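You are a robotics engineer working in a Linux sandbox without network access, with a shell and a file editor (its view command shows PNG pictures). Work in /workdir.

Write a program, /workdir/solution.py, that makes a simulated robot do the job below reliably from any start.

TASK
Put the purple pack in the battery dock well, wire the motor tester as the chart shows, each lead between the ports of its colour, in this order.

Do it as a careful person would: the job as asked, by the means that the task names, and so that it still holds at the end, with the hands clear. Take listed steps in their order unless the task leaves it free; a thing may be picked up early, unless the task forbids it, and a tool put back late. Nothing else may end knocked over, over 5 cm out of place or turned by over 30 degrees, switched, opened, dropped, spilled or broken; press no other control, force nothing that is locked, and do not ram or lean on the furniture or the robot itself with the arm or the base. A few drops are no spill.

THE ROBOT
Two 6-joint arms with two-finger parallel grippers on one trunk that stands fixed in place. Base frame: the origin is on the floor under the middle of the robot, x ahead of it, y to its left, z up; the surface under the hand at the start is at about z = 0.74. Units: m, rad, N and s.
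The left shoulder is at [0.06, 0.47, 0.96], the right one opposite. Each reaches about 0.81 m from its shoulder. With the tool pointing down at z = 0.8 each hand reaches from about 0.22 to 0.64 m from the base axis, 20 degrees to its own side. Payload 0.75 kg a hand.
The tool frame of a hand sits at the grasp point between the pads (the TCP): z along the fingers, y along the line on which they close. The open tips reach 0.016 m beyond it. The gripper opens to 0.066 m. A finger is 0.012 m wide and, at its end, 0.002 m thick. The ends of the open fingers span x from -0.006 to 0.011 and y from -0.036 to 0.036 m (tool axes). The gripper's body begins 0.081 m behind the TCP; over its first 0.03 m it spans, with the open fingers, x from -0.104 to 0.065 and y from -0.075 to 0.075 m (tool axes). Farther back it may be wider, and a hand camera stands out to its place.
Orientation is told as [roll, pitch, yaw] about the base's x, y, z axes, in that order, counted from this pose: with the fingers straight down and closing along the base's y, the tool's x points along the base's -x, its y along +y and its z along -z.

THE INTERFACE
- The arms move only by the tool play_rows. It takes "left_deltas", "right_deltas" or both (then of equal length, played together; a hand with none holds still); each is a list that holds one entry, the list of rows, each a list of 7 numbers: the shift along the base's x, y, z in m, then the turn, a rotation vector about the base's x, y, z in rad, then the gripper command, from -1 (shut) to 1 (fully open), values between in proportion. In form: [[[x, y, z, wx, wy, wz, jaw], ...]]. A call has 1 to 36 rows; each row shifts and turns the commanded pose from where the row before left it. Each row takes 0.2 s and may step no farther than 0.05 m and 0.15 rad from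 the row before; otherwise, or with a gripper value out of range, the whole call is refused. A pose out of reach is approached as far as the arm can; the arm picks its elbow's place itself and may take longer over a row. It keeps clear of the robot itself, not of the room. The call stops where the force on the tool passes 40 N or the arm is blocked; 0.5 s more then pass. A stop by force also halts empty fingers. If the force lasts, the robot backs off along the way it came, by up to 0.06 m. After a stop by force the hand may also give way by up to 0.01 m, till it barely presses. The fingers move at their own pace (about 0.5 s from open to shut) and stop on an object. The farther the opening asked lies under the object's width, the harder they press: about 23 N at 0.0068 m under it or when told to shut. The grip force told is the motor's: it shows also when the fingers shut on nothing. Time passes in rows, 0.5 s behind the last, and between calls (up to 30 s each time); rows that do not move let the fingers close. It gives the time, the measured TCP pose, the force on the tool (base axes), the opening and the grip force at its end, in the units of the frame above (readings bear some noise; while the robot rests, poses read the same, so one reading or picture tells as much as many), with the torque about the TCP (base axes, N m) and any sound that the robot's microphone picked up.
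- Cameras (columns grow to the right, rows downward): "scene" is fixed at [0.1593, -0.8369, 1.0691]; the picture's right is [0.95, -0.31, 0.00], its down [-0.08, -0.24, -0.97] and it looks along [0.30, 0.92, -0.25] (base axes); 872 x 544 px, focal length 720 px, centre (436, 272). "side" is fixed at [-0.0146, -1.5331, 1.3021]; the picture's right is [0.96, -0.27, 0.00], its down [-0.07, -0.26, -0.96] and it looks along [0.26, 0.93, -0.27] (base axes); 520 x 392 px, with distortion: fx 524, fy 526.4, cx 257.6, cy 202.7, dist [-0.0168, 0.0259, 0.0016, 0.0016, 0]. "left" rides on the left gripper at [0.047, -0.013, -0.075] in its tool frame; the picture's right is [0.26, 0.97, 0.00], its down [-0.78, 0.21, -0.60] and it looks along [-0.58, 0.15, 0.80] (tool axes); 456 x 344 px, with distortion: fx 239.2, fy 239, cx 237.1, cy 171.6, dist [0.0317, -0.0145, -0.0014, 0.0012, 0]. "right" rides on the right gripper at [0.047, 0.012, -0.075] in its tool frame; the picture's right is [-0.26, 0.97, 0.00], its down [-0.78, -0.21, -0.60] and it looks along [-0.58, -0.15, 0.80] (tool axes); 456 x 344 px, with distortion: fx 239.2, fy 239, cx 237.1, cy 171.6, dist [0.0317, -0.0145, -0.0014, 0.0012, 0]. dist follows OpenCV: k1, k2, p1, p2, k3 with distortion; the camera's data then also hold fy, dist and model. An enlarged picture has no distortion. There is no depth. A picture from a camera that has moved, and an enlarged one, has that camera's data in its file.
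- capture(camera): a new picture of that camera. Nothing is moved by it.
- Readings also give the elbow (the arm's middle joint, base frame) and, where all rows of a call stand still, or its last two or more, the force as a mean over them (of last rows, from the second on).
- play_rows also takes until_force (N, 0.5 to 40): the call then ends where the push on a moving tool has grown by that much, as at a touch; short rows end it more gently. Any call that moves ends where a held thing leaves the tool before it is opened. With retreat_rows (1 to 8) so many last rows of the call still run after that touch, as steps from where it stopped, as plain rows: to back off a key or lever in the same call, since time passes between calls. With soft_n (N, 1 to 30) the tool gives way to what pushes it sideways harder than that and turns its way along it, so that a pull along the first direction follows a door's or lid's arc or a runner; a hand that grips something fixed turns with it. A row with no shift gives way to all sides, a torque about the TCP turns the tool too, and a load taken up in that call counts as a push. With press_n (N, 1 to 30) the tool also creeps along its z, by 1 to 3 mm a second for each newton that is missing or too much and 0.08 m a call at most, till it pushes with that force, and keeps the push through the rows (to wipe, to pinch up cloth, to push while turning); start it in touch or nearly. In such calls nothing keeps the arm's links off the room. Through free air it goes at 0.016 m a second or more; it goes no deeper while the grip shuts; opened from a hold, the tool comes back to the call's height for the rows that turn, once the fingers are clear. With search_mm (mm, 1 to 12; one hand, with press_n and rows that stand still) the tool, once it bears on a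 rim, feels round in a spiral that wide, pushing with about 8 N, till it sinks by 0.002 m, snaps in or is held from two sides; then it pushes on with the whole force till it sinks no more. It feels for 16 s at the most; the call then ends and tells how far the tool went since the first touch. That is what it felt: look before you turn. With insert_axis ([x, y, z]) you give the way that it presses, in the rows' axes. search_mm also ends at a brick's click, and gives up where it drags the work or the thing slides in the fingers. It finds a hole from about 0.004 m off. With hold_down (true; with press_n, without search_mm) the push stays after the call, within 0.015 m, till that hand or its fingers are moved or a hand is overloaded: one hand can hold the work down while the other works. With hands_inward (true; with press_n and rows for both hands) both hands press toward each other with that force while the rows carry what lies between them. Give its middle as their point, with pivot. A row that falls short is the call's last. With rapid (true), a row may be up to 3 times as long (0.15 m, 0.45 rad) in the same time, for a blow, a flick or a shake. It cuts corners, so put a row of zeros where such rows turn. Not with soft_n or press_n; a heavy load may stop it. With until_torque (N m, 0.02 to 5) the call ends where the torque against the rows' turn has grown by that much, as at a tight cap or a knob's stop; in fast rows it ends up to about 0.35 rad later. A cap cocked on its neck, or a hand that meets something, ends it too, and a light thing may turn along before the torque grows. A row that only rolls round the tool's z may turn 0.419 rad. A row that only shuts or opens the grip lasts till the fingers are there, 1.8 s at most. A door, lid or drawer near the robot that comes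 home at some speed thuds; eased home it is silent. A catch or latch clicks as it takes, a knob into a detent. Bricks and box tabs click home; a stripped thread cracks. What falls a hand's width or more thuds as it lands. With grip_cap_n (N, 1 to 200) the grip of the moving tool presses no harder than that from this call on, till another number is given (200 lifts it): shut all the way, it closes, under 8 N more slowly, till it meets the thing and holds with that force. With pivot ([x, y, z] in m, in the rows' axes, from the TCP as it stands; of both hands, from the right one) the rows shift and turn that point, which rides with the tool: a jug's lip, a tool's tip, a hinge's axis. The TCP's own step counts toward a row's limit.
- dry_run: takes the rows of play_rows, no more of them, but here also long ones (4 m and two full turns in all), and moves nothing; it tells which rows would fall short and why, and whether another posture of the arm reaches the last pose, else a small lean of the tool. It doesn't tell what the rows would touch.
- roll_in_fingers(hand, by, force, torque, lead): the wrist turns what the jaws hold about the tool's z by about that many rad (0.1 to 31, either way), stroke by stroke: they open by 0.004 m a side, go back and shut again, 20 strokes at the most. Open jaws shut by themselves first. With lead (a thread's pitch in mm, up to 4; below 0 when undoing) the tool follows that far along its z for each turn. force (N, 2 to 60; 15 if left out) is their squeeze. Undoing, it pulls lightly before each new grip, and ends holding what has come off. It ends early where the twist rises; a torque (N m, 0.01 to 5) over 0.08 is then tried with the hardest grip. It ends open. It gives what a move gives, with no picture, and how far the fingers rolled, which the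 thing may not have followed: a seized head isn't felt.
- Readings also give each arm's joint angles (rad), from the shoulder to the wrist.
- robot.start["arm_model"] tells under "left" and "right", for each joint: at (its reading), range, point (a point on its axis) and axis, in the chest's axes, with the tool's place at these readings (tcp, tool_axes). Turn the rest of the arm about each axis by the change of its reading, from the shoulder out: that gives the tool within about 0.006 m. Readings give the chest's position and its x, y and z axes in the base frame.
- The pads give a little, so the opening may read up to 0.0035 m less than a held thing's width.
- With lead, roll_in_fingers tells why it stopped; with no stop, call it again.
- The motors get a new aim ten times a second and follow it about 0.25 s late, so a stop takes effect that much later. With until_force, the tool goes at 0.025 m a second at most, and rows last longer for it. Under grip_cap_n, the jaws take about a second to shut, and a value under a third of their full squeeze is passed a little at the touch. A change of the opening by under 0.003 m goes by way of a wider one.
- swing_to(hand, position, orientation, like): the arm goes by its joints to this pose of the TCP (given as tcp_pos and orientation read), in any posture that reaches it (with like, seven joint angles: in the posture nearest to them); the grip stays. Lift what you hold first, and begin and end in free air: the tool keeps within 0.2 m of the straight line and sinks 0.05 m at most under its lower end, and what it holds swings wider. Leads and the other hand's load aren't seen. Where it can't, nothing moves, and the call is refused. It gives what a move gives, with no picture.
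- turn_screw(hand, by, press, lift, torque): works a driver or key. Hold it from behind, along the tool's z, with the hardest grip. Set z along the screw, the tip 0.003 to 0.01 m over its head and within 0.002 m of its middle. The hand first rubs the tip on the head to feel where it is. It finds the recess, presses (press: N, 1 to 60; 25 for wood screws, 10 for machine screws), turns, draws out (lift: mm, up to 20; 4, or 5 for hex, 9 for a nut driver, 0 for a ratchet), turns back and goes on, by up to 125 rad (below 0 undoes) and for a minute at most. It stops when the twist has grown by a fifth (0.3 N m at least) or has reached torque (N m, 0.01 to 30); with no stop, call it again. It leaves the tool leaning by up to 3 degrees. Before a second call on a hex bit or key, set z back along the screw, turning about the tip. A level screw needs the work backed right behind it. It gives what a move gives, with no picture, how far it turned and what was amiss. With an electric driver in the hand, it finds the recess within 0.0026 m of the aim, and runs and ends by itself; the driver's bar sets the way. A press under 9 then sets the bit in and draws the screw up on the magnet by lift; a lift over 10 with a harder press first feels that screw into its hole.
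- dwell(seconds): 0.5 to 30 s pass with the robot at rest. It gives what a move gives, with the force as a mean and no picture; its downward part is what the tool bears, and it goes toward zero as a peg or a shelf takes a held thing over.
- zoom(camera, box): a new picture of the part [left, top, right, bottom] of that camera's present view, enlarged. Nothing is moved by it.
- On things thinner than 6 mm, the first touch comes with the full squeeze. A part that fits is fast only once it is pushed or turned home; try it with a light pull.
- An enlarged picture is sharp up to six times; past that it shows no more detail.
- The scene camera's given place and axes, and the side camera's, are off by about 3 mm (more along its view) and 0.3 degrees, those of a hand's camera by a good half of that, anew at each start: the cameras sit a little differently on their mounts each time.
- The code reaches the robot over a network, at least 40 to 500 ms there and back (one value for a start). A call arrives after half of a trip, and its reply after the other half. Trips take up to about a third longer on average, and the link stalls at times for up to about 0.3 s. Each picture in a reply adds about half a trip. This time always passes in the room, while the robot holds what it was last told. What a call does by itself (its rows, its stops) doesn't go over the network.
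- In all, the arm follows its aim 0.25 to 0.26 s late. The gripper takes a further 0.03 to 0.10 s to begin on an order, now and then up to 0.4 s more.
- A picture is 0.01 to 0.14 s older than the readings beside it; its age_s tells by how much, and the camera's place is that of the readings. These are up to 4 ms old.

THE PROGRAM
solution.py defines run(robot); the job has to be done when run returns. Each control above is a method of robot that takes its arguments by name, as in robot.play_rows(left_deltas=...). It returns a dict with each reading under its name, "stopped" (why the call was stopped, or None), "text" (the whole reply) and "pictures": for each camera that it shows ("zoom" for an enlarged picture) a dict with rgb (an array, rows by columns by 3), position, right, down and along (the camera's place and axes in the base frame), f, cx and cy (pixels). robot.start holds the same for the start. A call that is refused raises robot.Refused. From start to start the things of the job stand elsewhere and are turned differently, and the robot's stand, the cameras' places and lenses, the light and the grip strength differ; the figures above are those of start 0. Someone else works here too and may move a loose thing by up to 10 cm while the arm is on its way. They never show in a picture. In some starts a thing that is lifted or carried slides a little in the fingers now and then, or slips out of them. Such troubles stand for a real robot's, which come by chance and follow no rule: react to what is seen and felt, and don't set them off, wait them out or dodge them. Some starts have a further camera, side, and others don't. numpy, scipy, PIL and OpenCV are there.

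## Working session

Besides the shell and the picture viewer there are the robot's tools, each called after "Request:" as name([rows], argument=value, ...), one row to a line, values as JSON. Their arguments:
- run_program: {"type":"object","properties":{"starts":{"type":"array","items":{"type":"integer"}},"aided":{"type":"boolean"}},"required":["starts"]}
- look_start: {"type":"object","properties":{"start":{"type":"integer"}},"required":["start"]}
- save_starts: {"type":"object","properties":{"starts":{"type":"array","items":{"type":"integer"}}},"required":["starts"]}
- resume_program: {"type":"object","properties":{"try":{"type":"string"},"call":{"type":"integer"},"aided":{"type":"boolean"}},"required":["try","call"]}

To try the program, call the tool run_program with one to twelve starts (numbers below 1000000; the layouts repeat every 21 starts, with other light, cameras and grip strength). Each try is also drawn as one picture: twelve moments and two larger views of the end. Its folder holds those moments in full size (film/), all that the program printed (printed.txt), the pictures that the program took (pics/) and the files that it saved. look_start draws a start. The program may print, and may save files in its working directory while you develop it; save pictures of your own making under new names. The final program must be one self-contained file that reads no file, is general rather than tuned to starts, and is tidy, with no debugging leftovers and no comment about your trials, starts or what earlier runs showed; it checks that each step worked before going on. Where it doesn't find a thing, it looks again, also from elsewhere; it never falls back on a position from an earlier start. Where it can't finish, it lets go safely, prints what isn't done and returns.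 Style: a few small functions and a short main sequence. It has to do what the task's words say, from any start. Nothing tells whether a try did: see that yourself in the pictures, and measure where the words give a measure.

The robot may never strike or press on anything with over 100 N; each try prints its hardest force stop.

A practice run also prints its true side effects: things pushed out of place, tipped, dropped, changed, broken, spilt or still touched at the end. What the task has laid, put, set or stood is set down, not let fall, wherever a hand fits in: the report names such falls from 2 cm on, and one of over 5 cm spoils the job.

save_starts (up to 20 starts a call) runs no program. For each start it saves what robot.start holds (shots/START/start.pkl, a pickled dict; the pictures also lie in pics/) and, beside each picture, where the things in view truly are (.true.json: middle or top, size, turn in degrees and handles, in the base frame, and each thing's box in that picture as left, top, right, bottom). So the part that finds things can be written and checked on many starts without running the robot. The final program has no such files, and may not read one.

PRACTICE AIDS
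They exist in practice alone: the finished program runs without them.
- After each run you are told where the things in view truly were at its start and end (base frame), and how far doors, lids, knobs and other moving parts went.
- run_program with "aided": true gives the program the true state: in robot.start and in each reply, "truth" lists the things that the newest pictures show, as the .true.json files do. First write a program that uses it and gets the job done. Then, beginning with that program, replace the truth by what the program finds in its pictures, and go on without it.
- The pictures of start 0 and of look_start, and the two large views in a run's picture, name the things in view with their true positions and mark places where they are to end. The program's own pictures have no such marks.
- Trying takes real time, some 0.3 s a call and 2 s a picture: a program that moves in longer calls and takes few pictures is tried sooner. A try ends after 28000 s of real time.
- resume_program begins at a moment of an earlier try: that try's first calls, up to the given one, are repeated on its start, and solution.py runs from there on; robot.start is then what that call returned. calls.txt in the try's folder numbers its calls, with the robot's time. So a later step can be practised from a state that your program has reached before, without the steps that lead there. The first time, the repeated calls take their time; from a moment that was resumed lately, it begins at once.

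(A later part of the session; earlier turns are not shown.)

```bash
cd /workdir/src; cat z_dev.py x6.py tools.py see.py sm.sh t_body.py; ls /workdir; ls /workdir/tries 2>/dev/null | tail -20
```

```text
# ======== development only
import pickle, time, os, glob, traceback
np.set_printoptions(precision=4, suppress=True, linewidth=190, legacy='1.25')
def log(*a): open('log.txt', 'a').write('%d t=%.0f ' % (REC.n, REC.t) + ' '.join(map(str, a)) + '\n')
def r1(v): return '[' + ' '.join('%.1f' % x for x in np.asarray(v) * 1e3) + ']'
class Recorder:
    def __init__(s, robot):
        global REC; REC = s
        s.robot, s.start, s.Refused, s.n, s.pics, s.t = robot, robot.start, robot.Refused, 0, 0, robot.start.get('t', 0)
        s.truth = robot.start.get('truth'); s.f = open('rec.pkl', 'wb'); s.origin = None; s.scene_pic = robot.start.get('pictures', {}).get('scene')
        for t in s.truth or []:
            if 'dock' in t['name']: s.origin = np.r_[t['top'][:2], .74]
    def keep(s, **kw): pickle.dump(dict(n=s.n, pic=s.pics, truth=s.truth, origin=s.origin, **kw), s.f); s.f.flush()
    def __getattr__(s, name):
        def call(**kw):
            r = getattr(s.robot, name)(**kw); s.n += 1; s.t = r.get('t', s.t); s.truth = r.get('truth', s.truth); s.pics += len(r.get('pictures', {}))
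            ex = {k: v for k, v in r.items() if k in ('heard', 'stopped') and v}
            if ex: log('   !', ex)
            s.keep(kind='call', name=name, kw=kw, r={k: v for k, v in r.items() if k not in ('pictures', 'text', 'truth')})
            return r
        return call
def slim(v): return {k: x for k, x in v.__dict__.items() if k not in ('rgb', 'log', 'free', 'smooth')} | dict(mask=cv2.imencode('.png', np.uint8(v.free * 255))[1])
def fat(d):
    v = View.__new__(View); v.__dict__.update(d); v.rgb = cv2.imdecode(d['png'], 1); v.smooth = cv2.GaussianBlur(v.rgb.astype(np.float32), (0, 0), 0.8)
    v.log = np.log(v.smooth + 25); v.free = cv2.imdecode(d['mask'], 0).astype(np.float32) / 255; return v
def hl(R):
    e = Rotation.from_matrix(R @ FINGERS_DOWN).as_euler('xyz', degrees=True); return '%d/%d/%d' % (round(e[2]), round(-e[1]), round(e[0]))
def trace(name, after=None, before=None, owner=None):
    f = getattr(owner, name) if owner else globals()[name]
    def g(*a, **kw):
        if before: before(*a, **kw)
        r = f(*a, **kw)
        if after:
            try: after(r, *a, **kw)
            except Exception: log(traceback.format_exc())
        return r
    g.__name__ = name
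    setattr(owner, name, g) if owner else globals().__setitem__(name, g)
S = {}
def true_near(colour, p):
    out = []
    for t in REC.truth or []:
        if t['name'] == colour + ' plug' and REC.origin is not None:
            y, k = np.radians([t['yaw'], t['tilt']]); d = np.array([-np.sin(y) * np.sin(k), np.cos(y) * np.sin(k), -np.cos(k)])
            out.append((np.array(t['centre']) - REC.origin + d * (.019 - t['size'][2] / 2), d))
    return min(out, key=lambda t: np.linalg.norm(t[0] - p), default=None)
def ps(p):
    s = '%s az%.0f dip%.0f s%.2f' % (r1(p.p), np.degrees(np.arctan2(p.axis[1], p.axis[0])), -np.degrees(np.arcsin(p.axis[2])), p.score)
    if p.keyed: s += ' roll%.0f' % np.degrees(np.arcsin(p.R[2, 1]))
    t = true_near(p.colour, p.p)
    return s + (' err %s %.0fd' % (r1(p.p - t[0]), np.degrees(np.arccos(min(t[1] @ p.axis, 1)))) if t and np.linalg.norm(t[0] - p.p) < .04 else '')
def after_look(v, s, *a, **kw):
    v.pic = REC.pics; v.gap = s.gap; REC.keep(kind='view', view=slim(v))
    log('    look', s.name, 'pic', v.pic, v.located and '%.0f' % S['score'], 'corr', r1(s.pose()[0] - S['before']), 'at', r1(s.pose()[0]), hl(s.pose()[1]), 'gap %.1f' % (s.gap * 1e3))
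trace('look', after_look, lambda s, *a, **kw: S.update(before=s.pose()[0]), Arm)
trace('locate', lambda r, *a, **kw: S.update(score=r[0]))
def after_fit(r, views, *a):
    REC.keep(kind='fit', plug=(r.colour, r.p, r.R, r.score), pics=[v.pic for v in views], local=abs(views[0].p[2] + .075) < .012); S['fit'] = r
trace('fit_plug', after_fit)
def after_held(h, arm, *a):
    h = arm.held; p, R = arm.pose(np.zeros(3)); t = true_near(h.colour, p); s = ''
    if t: s = 'tip err %s true slant %.0f' % (r1(p + R @ h.tip - t[0] - t[1] * h.size[2]), np.degrees(np.arctan2(t[1] @ R[:, 0], t[1] @ R[:, 2])))
    log('  held', r1(h.p), 'slant %.0f yaw %.1f s%.2f' % (h.slant, np.degrees(h.axis[1]), h.score), s)
trace('measure_held', after_held)
trace('loose_plugs', lambda r, *a: (log('  found', ' | '.join(ps(p) for p in r[:3])), REC.keep(kind='found', plugs=[(p.colour, p.p, p.R, p.score) for p in r[:3]], pics=[v.pic for v in a[1]])), owner=Bench)
trace('choose_plug', lambda r, *a: log(' chosen', r[0].name, r1(r[1].p)))
trace('fit_lying', lambda r, *a: log('  fit', ps(r)))
trace('plan_grasp', lambda r, b, arm, plug, *a: log('  grasp plan', arm.name, '%.1f' % r.cost, r.cost < 99 and (r1(r.p) + ' ' + hl(r.R) + ' slant %.0f' % plug.within(r.p, r.R).slant)))
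trace('grip', lambda r, arm, o, **kw: log('   grip %.0f gap %.1f' % (o * 1e3, arm.gap * 1e3), r1(arm.pose()[0])), owner=Arm)
trace('shift', lambda r, s, p, at: log('      shift to', r1(p), 'off', r1(s.pose(at)[0] - p)), owner=Arm)
trace('find_hole', lambda r, arm, port, *a: log('  IN HOLE' if r else '  MISSED', r1(arm.pose(arm.held.tip)[0] - port.p)))
trace('press_home', lambda r, arm, port, *a: log('  HOME', r1(arm.pose(arm.held.tip)[0] - port.p + UP * (arm.held.size[2] - FRONT))))
for name in ('plan_pivot', 'plan_release'): trace(name, lambda r, *a, name=name: log(' ', name, '%.1f' % r.cost, r.cost < 99 and (r1(r.p) + ' ' + hl(r.R))))
trace('plan_pack', lambda r, *a: log(' plan_pack %.1f' % r[0], r[1] and hl(r[1][1]), r1(r[3][0])))
def after_pack(r, *a):
    s = ''
    for t in REC.truth or []:
        if 'pack' in t['name'] and r[1]: s = 'err %s yaw %s tilt %s' % (r1(r[1][0] + r[1][1] @ mm(0, 0, 12.5) - t['centre'] + REC.origin), t['yaw'] + 90, t['tilt'])
    log('  pack %.0f' % r[0], r1(r[1][0]), np.degrees(rotvec(r[1][1])).round(1), s)
trace('fit_pack', after_pack)
trace('is_seated', lambda r, v, port: log('  seated', r, port.colour, port.name, r1(S['fit'].p - port.seat.p), ps(S['fit'])))
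trace('is_bare', lambda r, v, port: r and log('== BARE', port.colour, port.name))
def after_follow(r, s, path, at=PAD, push=None):
    REC.keep(kind='follow', hand=s.name, path=path, q=s.q, command=s.command, load=s.load, trail=s.trail, push=push, err=s.pose(at)[0] - s.pose(at, path[-1])[0])
trace('follow', after_follow, owner=Arm)
def after_nudge(r, s, p, R, at=PAD, push=None):
    log('      nudge' if push is None else '      push %.1f' % push, 'to', r1(p), 'off', r1(s.pose(at)[0] - p), *(() if push is None else ('F', s.reply[s.name + '_contact_force'], 'gap %.1f' % (s.gap * 1e3))))
trace('nudge', after_nudge, owner=Arm)
def snapshot(bench, *a):
    d = dict(bench.__dict__); d['workers'] = {c: bench.arms.index(a) for c, a in bench.workers.items()}; d['overview'] = [slim(v) | dict(png=cv2.imencode('.png', v.rgb)[1]) for v in bench.overview]
    d['arms'] = [{k: v for k, v in a.__dict__.items() if k != 'robot'} | dict(held=None, reply={k: v for k, v in a.reply.items() if k != 'pictures'}) for a in bench.arms]
    d['leads'] = {c: [p.__dict__ for p in ports] for c, ports in bench.leads.items()}; d['origin'] = REC.origin; d['scene_pic'] = REC.scene_pic
    pickle.dump(d, open('snap_%d.pkl' % REC.n, 'wb'))
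def restore(robot, run, n):
    d = pickle.load(open(glob.glob('/workdir/runs/%s/snap_%d.pkl' % (run.replace('_', '_start'), n))[0], 'rb')); b = Bench([]); REC.n = n; REC.origin = d.pop('origin'); REC.scene_pic = d.pop('scene_pic')
    b.__dict__.update(d); b.overview = [fat(v) for v in d['overview']]; b.leads = {c: [Port(**p) for p in ports] for c, ports in d['leads'].items()}; b.arms = []
    for s in d['arms']: a = Arm.__new__(Arm); a.__dict__.update(s); a.robot = robot; b.arms.append(a)
    b.workers = {c: b.arms[i] for c, i in d['workers'].items()}
    return b
trace('wire_next', before=lambda b: (snapshot(b), log('== PLUG', b.missing[0].colour, b.missing[0].name, 'cpu %.0f' % time.process_time())))
trace('inspect', before=lambda b: log('== INSPECT'))
trace('pull_out', before=lambda *a: log('== PULL'))
trace('move_pack', before=lambda b, *a: (snapshot(b), log('== PACK')))
def setback_init(s, *a): Exception.__init__(s, *a); log('** SETBACK', *a)
Setback.__init__ = setback_init
def scene(centre, size):
    v = View(REC.scene_pic); u = v.pixel(centre + REC.origin); h = size * v.f / np.linalg.norm(centre + REC.origin - v.p)
    REC.zoom(camera='scene', box=[float(x) for x in np.clip(np.r_[u - [1.5 * h, h], u + [1.5 * h, h]], 0, [872, 544] * 2)]); log('    scene pic', REC.pics)
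trace('start_up', lambda b, *a: REC.origin is None and setattr(REC, 'origin', -b.arms[0].errors[12:]))
_run = run
def run(robot):
    _run(Recorder(robot))
trace('wire_all', lambda r, b: scene(mm(-30, 170, 30), .2))
import sys, glob, os, pickle, json
sys.path[:0] = ['/workdir', '/workdir/src']
os.system('cd /workdir/src; cat [a-h]_*.py > lib.py')
from lib import *
import lib
from mont import mont
np.set_printoptions(precision=4, suppress=True, linewidth=190, legacy='1.25')
def r1(v): return (np.asarray(v) * 1e3).round(1)
def rundir(d): return d if os.path.isdir(d) else glob.glob('/workdir/runs/%s' % d.replace('_', '_start'))[0]
def records(d):
    f = open(rundir(d) + '/rec.pkl', 'rb'); out = []
    while True:
        try: out.append(pickle.load(f))
        except Exception: return out
def picfiles(d):
    fs = [f for f in sorted(glob.glob(rundir(d) + '/pics/*.png'), key=lambda f: int(os.path.basename(f).split('_')[0])) if '/000_' not in f]; n = max(r['pic'] for r in records(d)); return fs[len(fs) - n:] if 0 < len(fs) - n < 3 else fs
def mkview(s, files):
    v = View.__new__(View); v.__dict__.update(s); v.rgb = cv2.imread(files[s['pic'] - 1])[:, :, ::-1].copy()
    v.smooth = cv2.GaussianBlur(v.rgb.astype(np.float32), (0, 0), 0.8); v.log = np.log(v.smooth + 25); v.free = cv2.imdecode(s['mask'], 0).astype(np.float32) / 255; return v
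def views(d):
    files = picfiles(d); out = {}
    for r in records(d):
        if r['kind'] == 'view': v = mkview(r['view'], files); v.truth = r['truth']; v.n = r['n']; out[v.pic] = v
    return out
def origin_of(truth):
    o = np.array([t for t in truth if 'dock' in t['name']][0]['top']); o[2] = .74; return o
def true_plugs(truth, c):
    o = origin_of(truth); out = []
    for t in truth:
        if t['name'] == c + ' plug':
            y, k = np.radians([t['yaw'], t['tilt']]); d = np.array([-np.sin(y) * np.sin(k), np.cos(y) * np.sin(k), -np.cos(k)])
            out.append((np.array(t['centre']) - o + d * (.019 - t['size'][2] / 2), d))
    return out
def show(v, label='', gamma=1, mask=False):
    im = (255 * (v.rgb[:, :, ::-1] / 255.)**gamma).astype(np.uint8).copy()
    if mask: cv2.drawContours(im, cv2.findContours(np.uint8(v.free < .5), cv2.RETR_LIST, cv2.CHAIN_APPROX_NONE)[0], -1, (255, 0, 255), 1)
    cv2.putText(im, '%s %s' % (getattr(v, 'pic', ''), label), (3, 14), 0, .5, (0, 255, 255), 1); return im
def draw(im, v, plug, col=(0, 255, 255), k=1):
    for u in v.pixel(outline(v, plug)[0]): cv2.circle(im, tuple(int(round(x)) for x in (u + .5) * k - .5), 0 if k < 2 else 1, col, -1)
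"""see.py run pics [cols] [scale]: pictures with the last fit (yellow), finds (magenta) and bench model (cyan)"""
from tools import *
d=sys.argv[1]; pics=[]
for t in sys.argv[2].split(','):
    a=t.split('-'); pics+=range(int(a[0]),int(a[-1])+1)
cols=int(sys.argv[3]) if len(sys.argv)>3 else 4; k=float(sys.argv[4]) if len(sys.argv)>4 else 1
R=records(d); files=picfiles(d); V={r['pic']:r['view'] for r in R if r['kind']=='view'}; ims=[]
for n in pics:
    if n not in V:
        im=cv2.imread(files[n-1]); im=cv2.resize(im,(int(456*k),int(456*k*im.shape[0]/im.shape[1]))); cv2.putText(im,str(n),(3,14),0,.5,(0,255,255),1); ims.append(im); continue
    v=mkview(V[n],files); im=cv2.resize(show(v,gamma=.85),None,fx=k,fy=k,interpolation=cv2.INTER_CUBIC if k>1 else cv2.INTER_AREA)
    m=BENCH[(BENCH[:,2]>.03)]; m=m[v.shows(m[:,:3])]
    for u in v.pixel(m[:,:3]): cv2.circle(im,tuple(int(round(x)) for x in (u+.5)*k-.5),0,(255,255,0),-1)
    for r in R:
        if r['kind']=='found' and r['pics'][-1]==n or r['kind']=='found' and len(r['pics'])==2 and n in r['pics']:
            for p in r['plugs'][:1]: draw(im,v,Plug(*p),(255,0,255),k)
        if r['kind']=='fit' and r['pics'][-1]==n: draw(im,v.within(*v.tool) if r['local'] else v,Plug(*r['plug']),k=k)
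    ims.append(im)
mont(ims,'/workdir/v/a.png',cols)
#!/bin/sh
# compact summary of runs: sm.sh 020
for d in /workdir/runs/$1*; do echo "-- $(basename $d)"; python3 - $d <<'P'
import sys,re
out=''
for l in open(sys.argv[1]+'/log.txt'):
    n,t,rest=l.split(' ',2) if l[0].isdigit() else ('','',l); rest=rest.strip()
    if rest.startswith('== PLUG'): w=rest.split(); out+=('\n' if w[2] not in out.split('\n')[-1][:12] else ' | ')+'%s %s@%s'%(w[2],w[3][0],n)
    elif rest.startswith('== PACK'): out+='PACK@'+n+' '
    elif rest.startswith('** SETBACK'): out+=' **%s@%s**'%(rest[11:],n)
    elif rest.startswith('chosen'): out+=' '+rest.split()[1][0]
    elif rest.startswith('plan_pivot'): out+='p'
    elif rest.startswith('plan_release'): out+='-lay'
    elif rest.startswith('held'): last=re.search(r'slant (\S+)',rest)[1]; dips=0
    elif rest.startswith('shift'): dips=globals().get('dips',0)+1
    elif rest.startswith('IN HOLE'): out+=' s%s d%d'%(last,dips//4)
    elif rest.startswith('!'): out+=' '+re.sub(r"[{}'!]|heard|: |snap",'',rest).strip()[:60]
    elif rest.startswith('seated'): out+=' %s%s'%('' if 'True' in rest else '!'+rest.split()[2][:3],re.search(r' s(-?\d\S+)',rest)[1][1:])
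    elif rest.startswith('MISSED'): out+=' MISSED'
    elif rest.startswith('== WIRED'): out+=' => %s %s'%(rest.split()[-1],t)
    elif rest.startswith('=='): out+=' '+rest
print(out.replace('\n',' || '), t)
P
done
from tools import *
D = pickle.load(open('/workdir/runs/026_start53/dry.pkl', 'rb'))
import collections, re
print(collections.Counter(re.sub(r'[\d.]+', '#', d[4])[:110] for d in D).most_common(8))
bad = np.array(["robot's body" in d[4] for d in D]); print(bad.sum(), len(D))
P = np.array([d[1] + (hand_points(.033, d[0]) + PAD) @ d[2].T for d in D])
def dist(P, x, z0, z1):
    o = np.stack([P[..., 0] - x, np.maximum(P[..., 2] - z1, z0 - P[..., 2])], -1)
    return (np.linalg.norm(np.maximum(o, 0), axis=2) + np.minimum(o.max(2), 0)).min(1)
res = []
for x in np.arange(.12, .22, .005):
    for z1 in np.arange(.8, .92, .01):
        for z0 in (0, .75, .78):
            d = dist(P, x, z0, z1); thr = np.sort(d[bad])[-1]
            res.append(((d[~bad] < thr).sum(), round(x, 3), z0, round(z1, 2), round(thr, 3)))
res.sort(); print(res[:12])
_, x, z0, z1, thr = res[0]; d = dist(P, x, z0, z1); print(r1(np.sort(d[bad])[-12:]), r1(np.sort(d[~bad])[:25]))
dev
last.sh
mk.sh
mont.py
pics
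pm.py
runs
shots
solution.py
src
start0
v
```

```bash
cd /workdir/src; sh sm.sh 025; python3 t_body.py
```

```text
-- 025_start45
PACK@15  stoppedstopped in row 8 (right hand)the held thing left the  **stopped in row 8 (right hand): the held thing left the tool; the commanded pose is now the measured one@24**PACK@38  || white t@76 lp s52 d1  | white m@130 lp s50 d1  || orange m@182 l s55 d1  | orange t@216 lp s49 d1  || yellow m@271 lpp s61 d1  | yellow t@348 lp s63 d1  || blue m@400 l s55 d1  | blue t@434 lp s51 d1  || red t@486 r **something keeps the fingers from the plug@500** | red t@500 rp s62 d1 stoppedstopped in row 4 (right hand)the force on the tool pa **stopped in row 4 (right hand): the force on the tool passed its limit at 40 N (the readings are from after the stop); the commanded pose is now the measured one@569** stoppedstopped in row 4 (right hand)the held thing left the  **stopped in row 4 (right hand): the held thing left the tool; the commanded pose is now the measured one@571** | red t@573 rp s55 d1  | red p@625 r s54 d1  || black t@662 r **something keeps the fingers from the plug@674** | black t@674 r **something keeps the fingers from the plug@689** | black t@689 r **something keeps the fingers from the plug@703** | black t@703 r **something keeps the fingers from the plug@717** | black t@717 rp **the plug is held too near its end@756**-lay | black t@761 r s55 d1  | black p@803 r **the plug cannot be made out in the fingers@822**-lay | black p@827 r s55 d1  == INSPECT .29 .43 .46 .60 .44 .63 .43 !blu.12 .51 .39 .56 .30 !bla.21 .28 t=1508
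-- 025_start47
PACK@15  || white t@52 lp s57 d1  | white m@102 lp s55 d1  || orange m@152 l s55 d1  | orange t@191 l s53 d1  || yellow m@225 lp s57 d1  | yellow t@275 lp s56 d1  || blue m@325 l s57 d1  | blue t@359 lp s54 d1  || red t@411 rp s55 d1  | red p@462 rp s55 d1  || black t@511 r s55 d1  | black p@543 rp s58 d1  == INSPECT !whi.26 .37 .55 .55 .41 .56 .37 !blu.05 .35 .42 .37 .48 .37 .29 t=942
-- 025_start48
PACK@15  || white t@57 lp s52 d1  | white m@104 lp s56 d1  || orange m@151 l s58 d1  | orange t@186 lp s54 d1  || yellow m@235 l **no pose to grasp from@239** | yellow m@239 lp s49 d1  | yellow t@296 lp s53 d1  || blue m@345 l **the plug's outline is unclear@351** | blue m@351 lp s54 d1  | blue t@403 lp s58 d1  || red t@451 rp s55 d1  | red p@500 rp s58 d1  || black t@553 rp s60 d1  | black p@603 rp s52 d1  == INSPECT !whi.14 .44 .45 .59 .37 .60 .43 !blu.00 .32 .36 .49 .40 .39 .36 t=1228
-- 025_start49
PACK@15 PACK@40  || white t@78 l s55 d1  | white m@114 lpp **no pose to plug in from@158**-lay | white m@163 lpp **no pose to plug in from@206**-lay | white m@211 lpp s46 d1  || orange m@279 l s56 d1  | orange t@313 lp s48 d1  || yellow m@364 lp s57 d1  | yellow t@415 lp **the plug is held too near its end@442**-lay | yellow t@447 lp s55 d3  || blue m@517 lp s58 d1  | blue t@567 lp s52 d3  || red t@636 rp s60 d3  | red p@706 rp s54 d1  || black t@759 lp s61 d1  | black p@811 lp s53 d1  == INSPECT !whi.22 .29 .44 .57 .36 .63 .48 .26 !whi.22 .40 .59 .62 .34 !bla.19 .38 t=1275
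-- 025_start51
PACK@15 PACK@39  || white t@80 lp s53 d1  | white m@129 lp s55 d1  || orange m@181 l s56 d1  | orange t@217 l s54 d1  || yellow m@254 lp s53 d1  | yellow t@307 lp s47 d1  || blue m@361 l s55 d1  | blue t@396 lp s61 d1  || red t@446 rp s54 d1  | red p@496 rp s54 d1  || black t@545 rp s51 d1  | black p@596 r s52 d1  == INSPECT !whi.21 .32 .47 .56 .36 .59 .41 !blu.00 .38 .39 .31 .38 .32 .27 t=1062
-- 025_start52
PACK@15  || white t@53 lp s56 d1  | white m@106 lp s55 d1  || orange m@156 lp s53 d1  | orange t@207 lp s54 d1  || yellow m@257 lp s58 d3  | yellow t@327 lp s52 d1  || blue m@375 lpp s52 d1  | blue t@443 lp s59 d1  || red t@492 rp s55 d1  | red p@545 rp s55 d1  || black t@599 r s56 d1  | black p@636 rp s53 d1  == INSPECT !whi.22 !whi.25 .40 .56 .36 .60 .46 !blu.07 .38 .37 .36 .49 .47 .35 .36 t=1164
-- 025_start53
PACK@15  || white t@53 lp s52 d1 pop s44 d1  | white m@130 == INSPECT .42 lp s54 d1  || orange m@186 l s52 d1  | orange t@224 l s54 d1  || yellow m@258 lpp s55 d1  | yellow t@332 lp s59 d1  || blue m@382 l s58 d1  | blue t@419 lp s54 d1  || red t@471 r **something keeps the fingers from the plug@487** | red t@487 r **something keeps the fingers from the plug@504** | red t@504 r **something keeps the fingers from the plug@520** | red t@520 r **something keeps the fingers from the plug@536** | red t@536 l-lay r **something keeps the fingers from the plug@585** | red t@585 r **something keeps the fingers from the plug@599** | red t@599 r **something keeps the fingers from the plug@613** | red t@613 r **something keeps the fingers from the plug@629** | red t@629 r **something keeps the fingers from the plug@645** | red t@645 r **something keeps the fingers from the plug@659** t=1069
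-- 025_start54
PACK@15 PACK@42  || white t@90 lp s52 d1  | white m@137 lp s55 d1  || orange m@186 l s61 d1  | orange t@224 lp s55 d1  || yellow m@272 l **no pose to grasp from@278** | yellow m@278 l **no pose to grasp from@288** | yellow m@288 r-lay lp s61 d1  | yellow t@361 lp s57 d1  || blue m@411 lp s47 d1  | blue t@462 lp s55 d1  || red t@512 l-lay rp s54 d1  | red p@581 r **no pose to grasp from@589** | red p@589 r **no pose to grasp from@597** | red p@597 r **no pose to grasp from@605** | red p@605 == PULL pop s45 d2  | red p@644 rp s61 d1  || black t@692 r s56 d1  | black p@724 rp s55 d1  == INSPECT !whi.21 .34 .32 .55 .33 .60 .42 !blu.07 !whi.21 .34 .34 .64 .51 .37 .34 t=1169
[('every row is in reach', 232), ("right hand would fall short: row # (row #: the arm would meet the robot's body; short by # m and # rad; no cle", 78), ("left hand would fall short: row # (row #: the arm would meet the robot's body; short by # m and # rad; no clea", 26), ("right hand would fall short: row #, # (row #: the arm would meet the robot's body; short by # m and # rad; no ", 2), ("left hand would fall short: row #, # (row #: the arm would meet the robot's body; short by # m and # rad; no c", 1), ('right hand would fall short: row # (row #: joint # at its end (# is at the shoulder); short by # m and # rad; ', 1)]
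107 340
[(8, 0.215, 0.78, 0.85, -0.025), (11, 0.205, 0.78, 0.84, -0.015), (12, 0.165, 0, 0.8, 0.028), (12, 0.165, 0.75, 0.8, 0.028), (12, 0.165, 0.78, 0.8, 0.028), (12, 0.175, 0, 0.81, 0.017), (12, 0.175, 0.75, 0.81, 0.017), (12, 0.175, 0.78, 0.81, 0.017), (12, 0.195, 0.78, 0.83, -0.005), (12, 0.215, 0.75, 0.85, -0.025), (13, 0.16, 0, 0.8, 0.033), (13, 0.16, 0.75, 0.8, 0.033)]
[-31.8 -31.7 -31.7 -31.2 -31.1 -30.4 -30.4 -30.2 -29.2 -27.4 -27.1 -25.3] [-32.2 -31.2 -29.4 -28.1 -27.8 -26.2 -26.1 -25.3 -24.7 -23.8 -23.4 -23.1 -22.8 -22.6 -22.2 -22.1 -21.1 -20.9 -20.6 -20.4 -20.3 -20.3 -20.2 -20.  -19.8]
```

```bash
cd /workdir/runs/025_start54; awk '$1>=255 && $1<=330' log.txt | grep -v "nudge\|push\|shift" | cut -c1-220 | head -90
```

```text
255 t=366     look left pic 58 15 corr [0.1 -0.0 0.0] at [13.7 212.1 81.7] -1/54/1 gap 9.9
255 t=366   held [5.0 0.0 12.3] slant 55 yaw -0.3 s0.44 tip err [-0.1 -0.5 -0.1] true slant 54
257 t=368     look left pic 59 20 corr [-0.0 0.0 -0.0] at [14.0 212.2 73.5] -1/55/1 gap 9.9
257 t=368   held [4.8 0.2 11.9] slant 55 yaw -0.3 s0.43 tip err [0.2 -0.3 0.0] true slant 55
263 t=374   IN HOLE [-1.2 0.3 -4.6]
268 t=378    ! {'heard': 'snap'}
270 t=380   HOME [-1.1 -0.2 -0.0]
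271 t=381    grip 19 gap 18.9 [14.8 212.7 49.4]
272 t=382 == PLUG yellow motor cpu 66
272 t=382   found [-74.0 24.6 6.7] az88 dip4 s0.59 err [-0.7 2.0 0.7] 5d | [-88.7 -200.5 8.9] az-96 dip-15 s0.44 err [-1.0 1.0 2.9] 16d | [-73.7 -21.4 5.6] az-89 dip4 s0.30
272 t=382   grasp plan left 2.5 [-74.1 25.2 10.4] -98/34/12 slant 120
272 t=382   grasp plan right 1.3 [-74.2 24.7 9.0] -92/4/10 slant 90
272 t=382   grasp plan left inf False
272 t=382   grasp plan right 1.2 [-88.7 -200.0 9.9] 84/-25/0 slant 80
272 t=382   grasp plan left inf False
272 t=382   grasp plan right 1.4 [-74.0 -21.4 8.9] 91/4/-10 slant 90
272 t=382   grasp plan left inf False
272 t=382   grasp plan right 0.9 [-83.5 -164.5 8.3] -95/-38/0 slant 52
272 t=382  chosen left [-74.0 24.6 6.7]
272 t=382   grasp plan left 2.5 [-74.1 25.2 10.4] -98/34/12 slant 120
274 t=388     look left pic 60 100 corr [-0.2 0.1 -0.5] at [-128.7 52.4 85.3] -27/29/0 gap 65.5
274 t=388   found [-74.8 25.1 6.4] az96 dip-1 s0.54 err [-1.5 2.6 0.4] 10d | [-83.2 -20.1 9.1] az-73 dip19 s0.32
274 t=388   grasp plan left 2.5 [-74.1 25.2 10.4] -98/34/12 slant 120
276 t=392     look left pic 61 62 corr [0.0 -0.2 0.5] at [-81.6 57.0 53.8] -99/33/12 gap 21.9
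276 t=392   found [-73.7 24.8 5.6] az91 dip4 s0.59 err [-0.4 2.3 -0.4] 7d | [-99.1 36.1 31.4] az42 dip39 s0.45 err [-25.8 13.6 25.4] 56d
276 t=392   fit [-73.2 23.1 6.2] az86 dip1 s0.31 err [0.1 0.6 0.2] 1d
276 t=392   grasp plan left 2.8 [-73.4 23.8 10.3] -100/30/12 slant 120
278 t=397     look left pic 62 27 corr [0.0 0.0 -0.1] at [-77.0 34.8 24.6] -100/30/11 gap 21.9
278 t=397   found [-73.3 24.7 5.2] az91 dip3 s0.61 err [0.1 2.2 -0.8] 5d | [-99.0 34.6 31.7] az54 dip34 s0.43 err [-25.7 12.0 25.7] 45d
278 t=397   fit [-73.1 22.9 5.8] az86 dip0 s0.45 err [0.2 0.3 -0.2] 0d
278 t=397   grasp plan left inf False
278 t=397 ** SETBACK no pose to grasp from
278 t=397 == PLUG yellow motor cpu 73
281 t=409     look right pic 63 361 corr [0.1 -0.1 -0.0] at [-73.5 7.4 151.1] 89/0/0 gap 66.0
283 t=413     look right pic 64 182 corr [-0.1 -0.0 0.1] at [-86.8 24.3 135.6] 4/0/0 gap 66.0
283 t=413   found [-72.8 22.8 7.8] az85 dip1 s0.61 err [0.5 0.3 1.8] 2d | [-86.7 -187.3 9.9] az-83 dip16 s0.38 err [1.0 14.3 3.9] 20d | [-73.9 -18.2 6.5] az93 dip-9 s0.29
283 t=413   grasp plan left 2.5 [-73.2 23.2 11.9] -102/20/21 slant 110
283 t=413   grasp plan right 1.3 [-73.0 22.8 9.0] -95/1/10 slant 90
283 t=413   grasp plan left inf False
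283 t=413   grasp plan right 0.0 [-86.7 -187.3 9.9] 97/-28/0 slant 46
283 t=413   grasp plan left inf False
283 t=413   grasp plan right 1.4 [-74.1 -18.4 9.3] -87/-9/10 slant 90
283 t=413   grasp plan left inf False
283 t=413   grasp plan right 1.2 [-76.7 -88.7 8.2] 89/-23/0 slant 70
283 t=413  chosen left [-72.8 22.8 7.8]
283 t=413   grasp plan left 2.5 [-73.2 23.2 11.9] -102/20/21 slant 110
286 t=421     look left pic 65 59 corr [-0.2 0.1 -0.3] at [-93.4 47.1 56.9] -102/20/21 gap 21.9
286 t=421   found [-73.2 24.1 7.4] az82 dip-2 s0.62 err [0.1 1.6 1.4] 4d
286 t=421   fit [-72.7 22.7 6.1] az85 dip-0 s0.45 err [0.7 0.2 0.1] 1d
286 t=421   grasp plan left 3.2 [-72.8 23.3 10.3] -100/29/11 slant 120
288 t=426     look left pic 66 29 corr [-0.0 -0.0 0.1] at [-76.8 33.0 26.6] -100/29/11 gap 21.9
288 t=426   found [-73.2 22.9 6.8] az80 dip4 s0.63 err [0.1 0.4 0.8] 8d
288 t=426   fit [-73.0 22.7 5.7] az86 dip-0 s0.47 err [0.4 0.2 -0.3] 0d
288 t=426   grasp plan left inf False
288 t=426 ** SETBACK no pose to grasp from
288 t=426 == PLUG yellow motor cpu 82
291 t=437     look right pic 67 309 corr [-0.0 0.3 0.0] at [-77.1 8.5 157.2] 77/0/0 gap 66.0
293 t=441     look right pic 68 205 corr [0.1 -0.1 0.0] at [-86.3 23.3 133.5] -8/0/0 gap 66.0
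293 t=441   found [-72.5 24.4 5.4] az82 dip-1 s0.62 err [0.8 1.9 -0.6] 4d | [-93.9 -170.4 33.8] az-94 dip-0 s0.49 | [-73.7 -23.7 5.1] az95 dip-4 s0.31
293 t=441   grasp plan left inf False
293 t=441   grasp plan right 1.5 [-72.7 24.4 8.8] -98/-1/10 slant 90
293 t=441   grasp plan left inf False
293 t=441   grasp plan right 0.2 [-93.9 -170.4 33.8] 86/-38/0 slant 52
293 t=441   grasp plan left inf False
293 t=441   grasp plan right 1.6 [-73.9 -23.8 9.0] -85/-4/10 slant 90
293 t=441   grasp plan left inf False
293 t=441   grasp plan right 1.2 [-77.0 -94.6 8.6] 86/-21/0 slant 80
293 t=441  chosen right [-93.9 -170.4 33.8]
293 t=441   grasp plan right 0.2 [-93.9 -170.4 33.8] 86/-38/0 slant 52
295 t=446     look right pic 69 48 corr [-0.2 0.1 0.2] at [-91.9 -134.9 80.0] 86/-38/0 gap 21.3
295 t=446   found [-88.2 -200.0 7.4] az-98 dip-10 s0.60 err [-0.5 1.5 1.4] 10d | [-92.5 -188.2 48.6] az-87 dip46 s0.41 | [-80.8 -145.7 5.0] az80 dip0 s0.27
295 t=446   fit [-87.4 -200.3 6.1] az-94 dip-1 s0.46 err [0.3 1.2 0.1] 1d
295 t=446   grasp plan right 1.4 [-87.3 -199.9 8.0] 86/-21/0 slant 70
297 t=454     look right pic 70 False corr [0.0 0.0 0.0] at [-88.0 -194.3 26.4] 86/-21/1 gap 21.3
297 t=454   found [-88.1 -202.4 7.9] az-92 dip-2 s0.63 err [-0.4 -0.9 1.9] 2d
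297 t=454   fit [-87.7 -200.7 5.8] az-94 dip2 s0.44 err [0.0 0.8 -0.2] 2d
297 t=454   grasp plan right 1.4 [-87.6 -200.4 7.8] 86/-18/0 slant 70
300 t=460    grip 0 gap 9.8 [-87.3 -200.8 7.8]
302 t=462     look right pic 71 False corr [0.0 0.0 0.0] at [-87.9 -200.6 43.2] 87/-18/0 gap 9.8
302 t=462   held [2.0 -0.0 14.7] slant 68 yaw -0.3 s0.61 tip err [0.2 1.1 -4.0] true slant 72
302 t=462   plan_release 0.0 [-183.9 174.0 16.5] -90/-22/0
305 t=473    grip 22 gap 21.9 [-182.7 174.7 16.5]
309 t=484     look left pic 72 242 corr [-0.2 -0.1 0.0] at [-187.1 190.9 148.3] -83/0/-1 gap 65.8
311 t=487     look left pic 73 204 corr [0.0 -0.0 -0.1] at [-196.3 173.5 127.9] 2/0/0 gap 65.8
311 t=487   found [-190.2 178.6 17.0] az76 dip23 s0.60 err [-1.3 3.0 11.0] 23d | [-88.8 64.7 12.4] az6 dip16 s0.53 err [-0.5 6.1 6.4] 20d | [-199.8 107.4 5.8] az87 dip-4 s0.30
311 t=487   grasp plan left 0.0 [-190.2 178.6 17.0] -104/-21/0 slant 46
311 t=487   grasp plan right 0.3 [-190.2 178.6 17.0] -113/-26/-10 slant 40
311 t=487   grasp plan left 0.1 [-88.8 64.7 12.4] -167/-28/11 slant 46
311 t=487   grasp plan right 0.0 [-88.8 64.7 12.4] -174/-28/0 slant 46
311 t=487   grasp plan left 1.2 [-199.8 107.3 7.0] -93/-4/0 slant 90
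```

```bash
cd /workdir/runs/025_start54; awk '$1>=575 && $1<=606' log.txt | grep -v "nudge\|push\|shift" | cut -c1-200 | head -70; cd ../025_start48; echo; awk '($1>=235 && $1<=239) || ($1>=345 && $1<=351)' log.txt | grep -v "nudge\|push\|shift" | cut -c1-200 | head -70
```

```text
577 t=853    ! {'heard': 'snap'}
579 t=854   HOME [-0.8 0.8 0.2]
580 t=855    grip 19 gap 18.8 [19.8 90.9 47.1]
581 t=857 == PLUG red pack cpu 161
583 t=860     look right pic 125 145 corr [0.1 0.3 0.0] at [-31.3 -4.2 133.9] 6/9/0 gap 65.5
583 t=860   pack 85 [1.0 -0.1 2.6] [0.3 0.6 0.2] err [0.2 -0.2 -0.9] yaw 0.0 tilt 0
585 t=863     look right pic 126 332 corr [0.0 0.2 -0.2] at [-103.4 30.4 150.0] 75/0/0 gap 65.5
587 t=867     look right pic 127 226 corr [-0.1 0.0 -0.1] at [-111.1 47.0 129.0] -9/0/0 gap 65.5
587 t=867   found [-61.2 46.7 4.7] az-159 dip0 s0.62 err [5.7 1.3 -1.3] 176d | [-75.2 35.6 52.3] az-173 dip53 s0.44 | [-29.2 55.3 6.3] az14 dip-2 s0.30 err [37.7 9.9 0.3] 4d
587 t=867   grasp plan left inf False
587 t=867   grasp plan right inf False
587 t=867   grasp plan left 0.4 [-75.2 35.6 52.3] -17/20/-24 slant 52
587 t=867   grasp plan right 0.0 [-75.2 35.6 52.3] 7/9/0 slant 46
587 t=867   grasp plan left inf False
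587 t=867   grasp plan right inf False
587 t=867   grasp plan left inf False
587 t=867   grasp plan right inf False
587 t=867  chosen right [-75.2 35.6 52.3]
587 t=867   grasp plan right 0.0 [-75.2 35.6 52.3] 7/9/0 slant 46
589 t=870     look right pic 128 168 corr [0.1 -0.1 0.1] at [-83.5 35.0 107.7] 7/9/0 gap 21.8
589 t=870   found [-61.8 46.7 4.6] az-162 dip0 s0.63 err [5.1 1.3 -1.4] 179d
589 t=870   fit [-62.2 46.8 5.2] az-163 dip-0 s0.55 err [4.7 1.4 -0.8] 180d
589 t=870   grasp plan right inf False
589 t=870 ** SETBACK no pose to grasp from
589 t=870 == PLUG red pack cpu 167
591 t=875     look right pic 129 142 corr [0.1 0.0 0.0] at [-32.6 -5.3 135.3] 8/9/0 gap 65.8
591 t=875   pack 85 [0.9 -0.0 2.9] [0.2 0.7 0. ] err [0.0 -0.1 -0.6] yaw 0.0 tilt 0
593 t=879     look right pic 130 241 corr [-0.2 0.0 -0.0] at [-106.7 45.0 148.4] 71/-1/-15 gap 65.8
595 t=884     look right pic 131 239 corr [0.3 -0.2 0.1] at [-81.9 15.7 130.8] -14/0/15 gap 65.8
595 t=884   found [-61.6 46.6 7.4] az-159 dip10 s0.61 err [5.3 1.2 1.4] 169d | [16.3 65.4 13.7] az13 dip13 s0.28 | [44.7 72.4 14.7] az22 dip16 s0.27
595 t=884   grasp plan left inf False
595 t=884   grasp plan right 2.0 [-62.0 46.5 11.4] 21/20/0 slant 100
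595 t=884   grasp plan left inf False
595 t=884   grasp plan right inf False
595 t=884   grasp plan left inf False
595 t=884   grasp plan right inf False
595 t=884   grasp plan left inf False
595 t=884   grasp plan right 0.2 [-39.0 52.6 18.1] -169/-13/-9 slant 46
595 t=884  chosen right [-61.6 46.6 7.4]
595 t=884   grasp plan right 2.0 [-62.0 46.5 11.4] 21/20/0 slant 100
597 t=888     look right pic 132 104 corr [0.0 0.2 -0.1] at [-80.9 38.5 62.3] 22/20/0 gap 22.1
597 t=888   found [-61.0 46.3 4.7] az-162 dip0 s0.63 err [5.9 0.9 -1.3] 179d | [-41.9 51.8 25.2] az14 dip41 s0.18 err [25.0 6.4 19.2] 41d
597 t=888   fit [-62.0 46.9 4.5] az-163 dip-0 s0.51 err [4.9 1.5 -1.5] 179d
597 t=888   grasp plan right inf False
597 t=888 ** SETBACK no pose to grasp from
597 t=888 == PLUG red pack cpu 173
599 t=894     look right pic 133 137 corr [-0.1 -0.0 -0.0] at [-30.4 7.4 136.2] -15/10/0 gap 65.8
599 t=894   pack 81 [0.9 -0.1 2.9] [0.1 0.7 0.1] err [0.0 -0.1 -0.6] yaw 0.0 tilt 0
601 t=897     look right pic 134 274 corr [-0.1 -0.1 -0.0] at [-101.1 36.1 150.1] 84/0/-15 gap 65.8
603 t=902     look right pic 135 204 corr [-0.0 0.1 0.2] at [-76.0 12.7 130.4] -1/0/15 gap 65.8
603 t=902   found [-63.2 45.9 8.8] az-162 dip-0 s0.61 err [3.7 0.4 2.8] 179d | [11.6 64.6 13.2] az13 dip8 s0.29 | [-37.0 52.3 14.9] az21 dip28 s0.28 err [29.9 6.9 8.9] 29d
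603 t=902   grasp plan left 2.9 [-64.0 45.9 12.2] 34/37/-25 slant 130
603 t=902   grasp plan right 1.9 [-63.6 45.7 11.3] 18/20/0 slant 110
603 t=902   grasp plan left inf False
603 t=902   grasp plan right inf False
603 t=902   grasp plan left inf False
603 t=902   grasp plan right 1.4 [-37.0 52.3 14.9] -159/-16/0 slant 46
603 t=902  chosen right [-63.2 45.9 8.8]
603 t=902   grasp plan right 1.9 [-63.6 45.7 11.3] 18/20/0 slant 110
605 t=905     look right pic 136 104 corr [0.2 0.1 0.1] at [-82.9 40.9 61.9] 18/19/0 gap 22.3
605 t=905   found [-61.0 47.6 4.1] az-160 dip-0 s0.63 err [5.9 2.2 -1.9] 177d | [-36.2 53.2 20.0] az23 dip63 s0.13 err [30.7 7.7 14.0] 63d
605 t=905   fit [-62.2 46.9 4.8] az-163 dip-0 s0.52 err [4.7 1.5 -1.2] 180d
605 t=905   grasp plan right inf False
605 t=905 ** SETBACK no pose to grasp from
605 t=905 == PLUG red pack cpu 179
605 t=905 == PULL

235 t=438 == PLUG yellow motor cpu 63
235 t=438   found [-96.9 53.9 7.2] az81 dip3 s0.61 | [-134.5 -168.7 7.0] az-104 dip-14 s0.48 | [-101.4 9.5 5.1] az-95 dip1 s0.31
235 t=438   grasp plan left 1.6 [-97.1 54.2 9.6] -101/12/10 slant 100
235 t=438   grasp plan right 0.4 [-96.9 53.9 8.3] -99/-35/0 slant 52
235 t=438   grasp plan left inf False
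235 t=438   grasp plan right 1.2 [-134.3 -168.2 8.1] 76/-24/0 slant 80
235 t=438   grasp plan left 3.2 [-101.4 9.9 7.8] 85/-19/0 slant 70
235 t=438   grasp plan right 1.2 [-101.4 9.5 6.6] 85/1/0 slant 90
235 t=438   grasp plan left 3.0 [-106.4 -23.1 8.3] -96/34/0 slant 130
235 t=438   grasp plan right 1.2 [-106.5 -23.9 7.0] -96/-6/0 slant 90
235 t=438  chosen left [-96.9 53.9 7.2]
235 t=438   grasp plan left 1.6 [-97.1 54.2 9.6] -101/12/10 slant 100
237 t=445     look left pic 54 158 corr [0.2 0.0 0.1] at [-128.5 73.6 102.0] -34/15/0 gap 66.1
237 t=445   found [-77.2 -18.0 16.3] az-81 dip17 s0.52 err [-7.9 3.0 8.4] 32d | [-88.3 -8.2 30.6] az-75 dip23 s0.47 err [-19.1 12.7 22.7] 39d | [-101.3 170.6 21.4] az-10 dip38 s0.41 err [-2.7 -12.8 11
237 t=445   grasp plan left 0.3 [-77.2 -18.0 16.3] 84/-24/-21 slant 46
239 t=451     look left pic 55 76 corr [-0.2 -0.1 -0.1] at [-94.3 2.6 64.4] 83/-24/-21 gap 21.7
239 t=451   found [-69.9 -21.0 8.1] az-96 dip9 s0.57 err [-0.7 -0.0 0.3] 18d | [-81.5 -23.4 40.3] az-72 dip61 s0.46 err [-12.3 -2.4 32.5] 59d
239 t=451   fit [-69.7 -20.5 8.0] az-100 dip15 s0.49 err [-0.5 0.4 0.1] 14d
239 t=451   grasp plan left inf False
239 t=451 ** SETBACK no pose to grasp from
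239 t=451 == PLUG yellow motor cpu 69
345 t=642 == PLUG blue motor cpu 93
345 t=642   found [-135.5 270.7 7.4] az-100 dip1 s0.61 | [-85.2 488.9 9.0] az76 dip1 s0.54 err [-7.6 -6.7 3.0] 7d | [-110.9 356.4 4.4] az-108 dip0 s0.17
345 t=642   grasp plan left 0.2 [-135.5 270.7 8.3] 80/-37/0 slant 52
345 t=642   grasp plan right 2.2 [-135.6 269.9 8.3] 80/41/0 slant 130
345 t=642   grasp plan left 0.3 [-85.2 488.9 10.4] -96/-36/12 slant 52
345 t=642   grasp plan right inf False
345 t=642  chosen left [-135.5 270.7 7.4]
345 t=642   grasp plan left 0.2 [-135.5 270.7 8.3] 80/-37/0 slant 52
347 t=649     look left pic 76 163 corr [0.1 0.7 -0.3] at [-143.3 268.2 106.6] 14/0/0 gap 65.9
347 t=649   found [-173.6 295.6 18.8] az-143 dip52 s0.54 err [-2.7 -5.7 12.8] 52d | [-154.1 319.0 11.2] az53 dip29 s0.15 err [16.7 17.7 5.2] 151d | [-133.5 336.7 14.9] az52 dip40 s0.14
347 t=649   grasp plan left 0.0 [-173.6 295.6 18.8] 37/8/0 slant 46
349 t=652     look left pic 77 100 corr [-0.0 -0.2 0.2] at [-180.3 290.9 74.0] 36/8/0 gap 21.4
349 t=652   found [-173.1 299.0 16.2] az-132 dip-2 s0.59 err [-2.3 -2.2 10.2] 3d
349 t=652   fit [-173.7 298.1 15.4] az-133 dip-6 s0.32 err [-2.8 -3.2 9.4] 6d
349 t=652   grasp plan left 1.4 [-173.6 298.2 16.6] 47/-6/0 slant 90
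351 t=658     look left pic 78 18 corr [-0.1 0.2 -0.2] at [-172.1 299.9 36.4] 47/-6/0 gap 21.4
351 t=658   found [-173.9 297.8 15.8] az-140 dip42 s0.55 err [-3.0 -3.4 9.8] 43d | [-151.3 322.4 11.5] az48 dip19 s0.17 err [19.6 21.1 5.5] 161d
351 t=658   fit [-173.3 298.6 14.5] az-140 dip49 s0.24 err [-2.4 -2.6 8.5] 50d
351 t=658 ** SETBACK the plug's outline is unclear
351 t=658 == PLUG blue motor cpu 102
```

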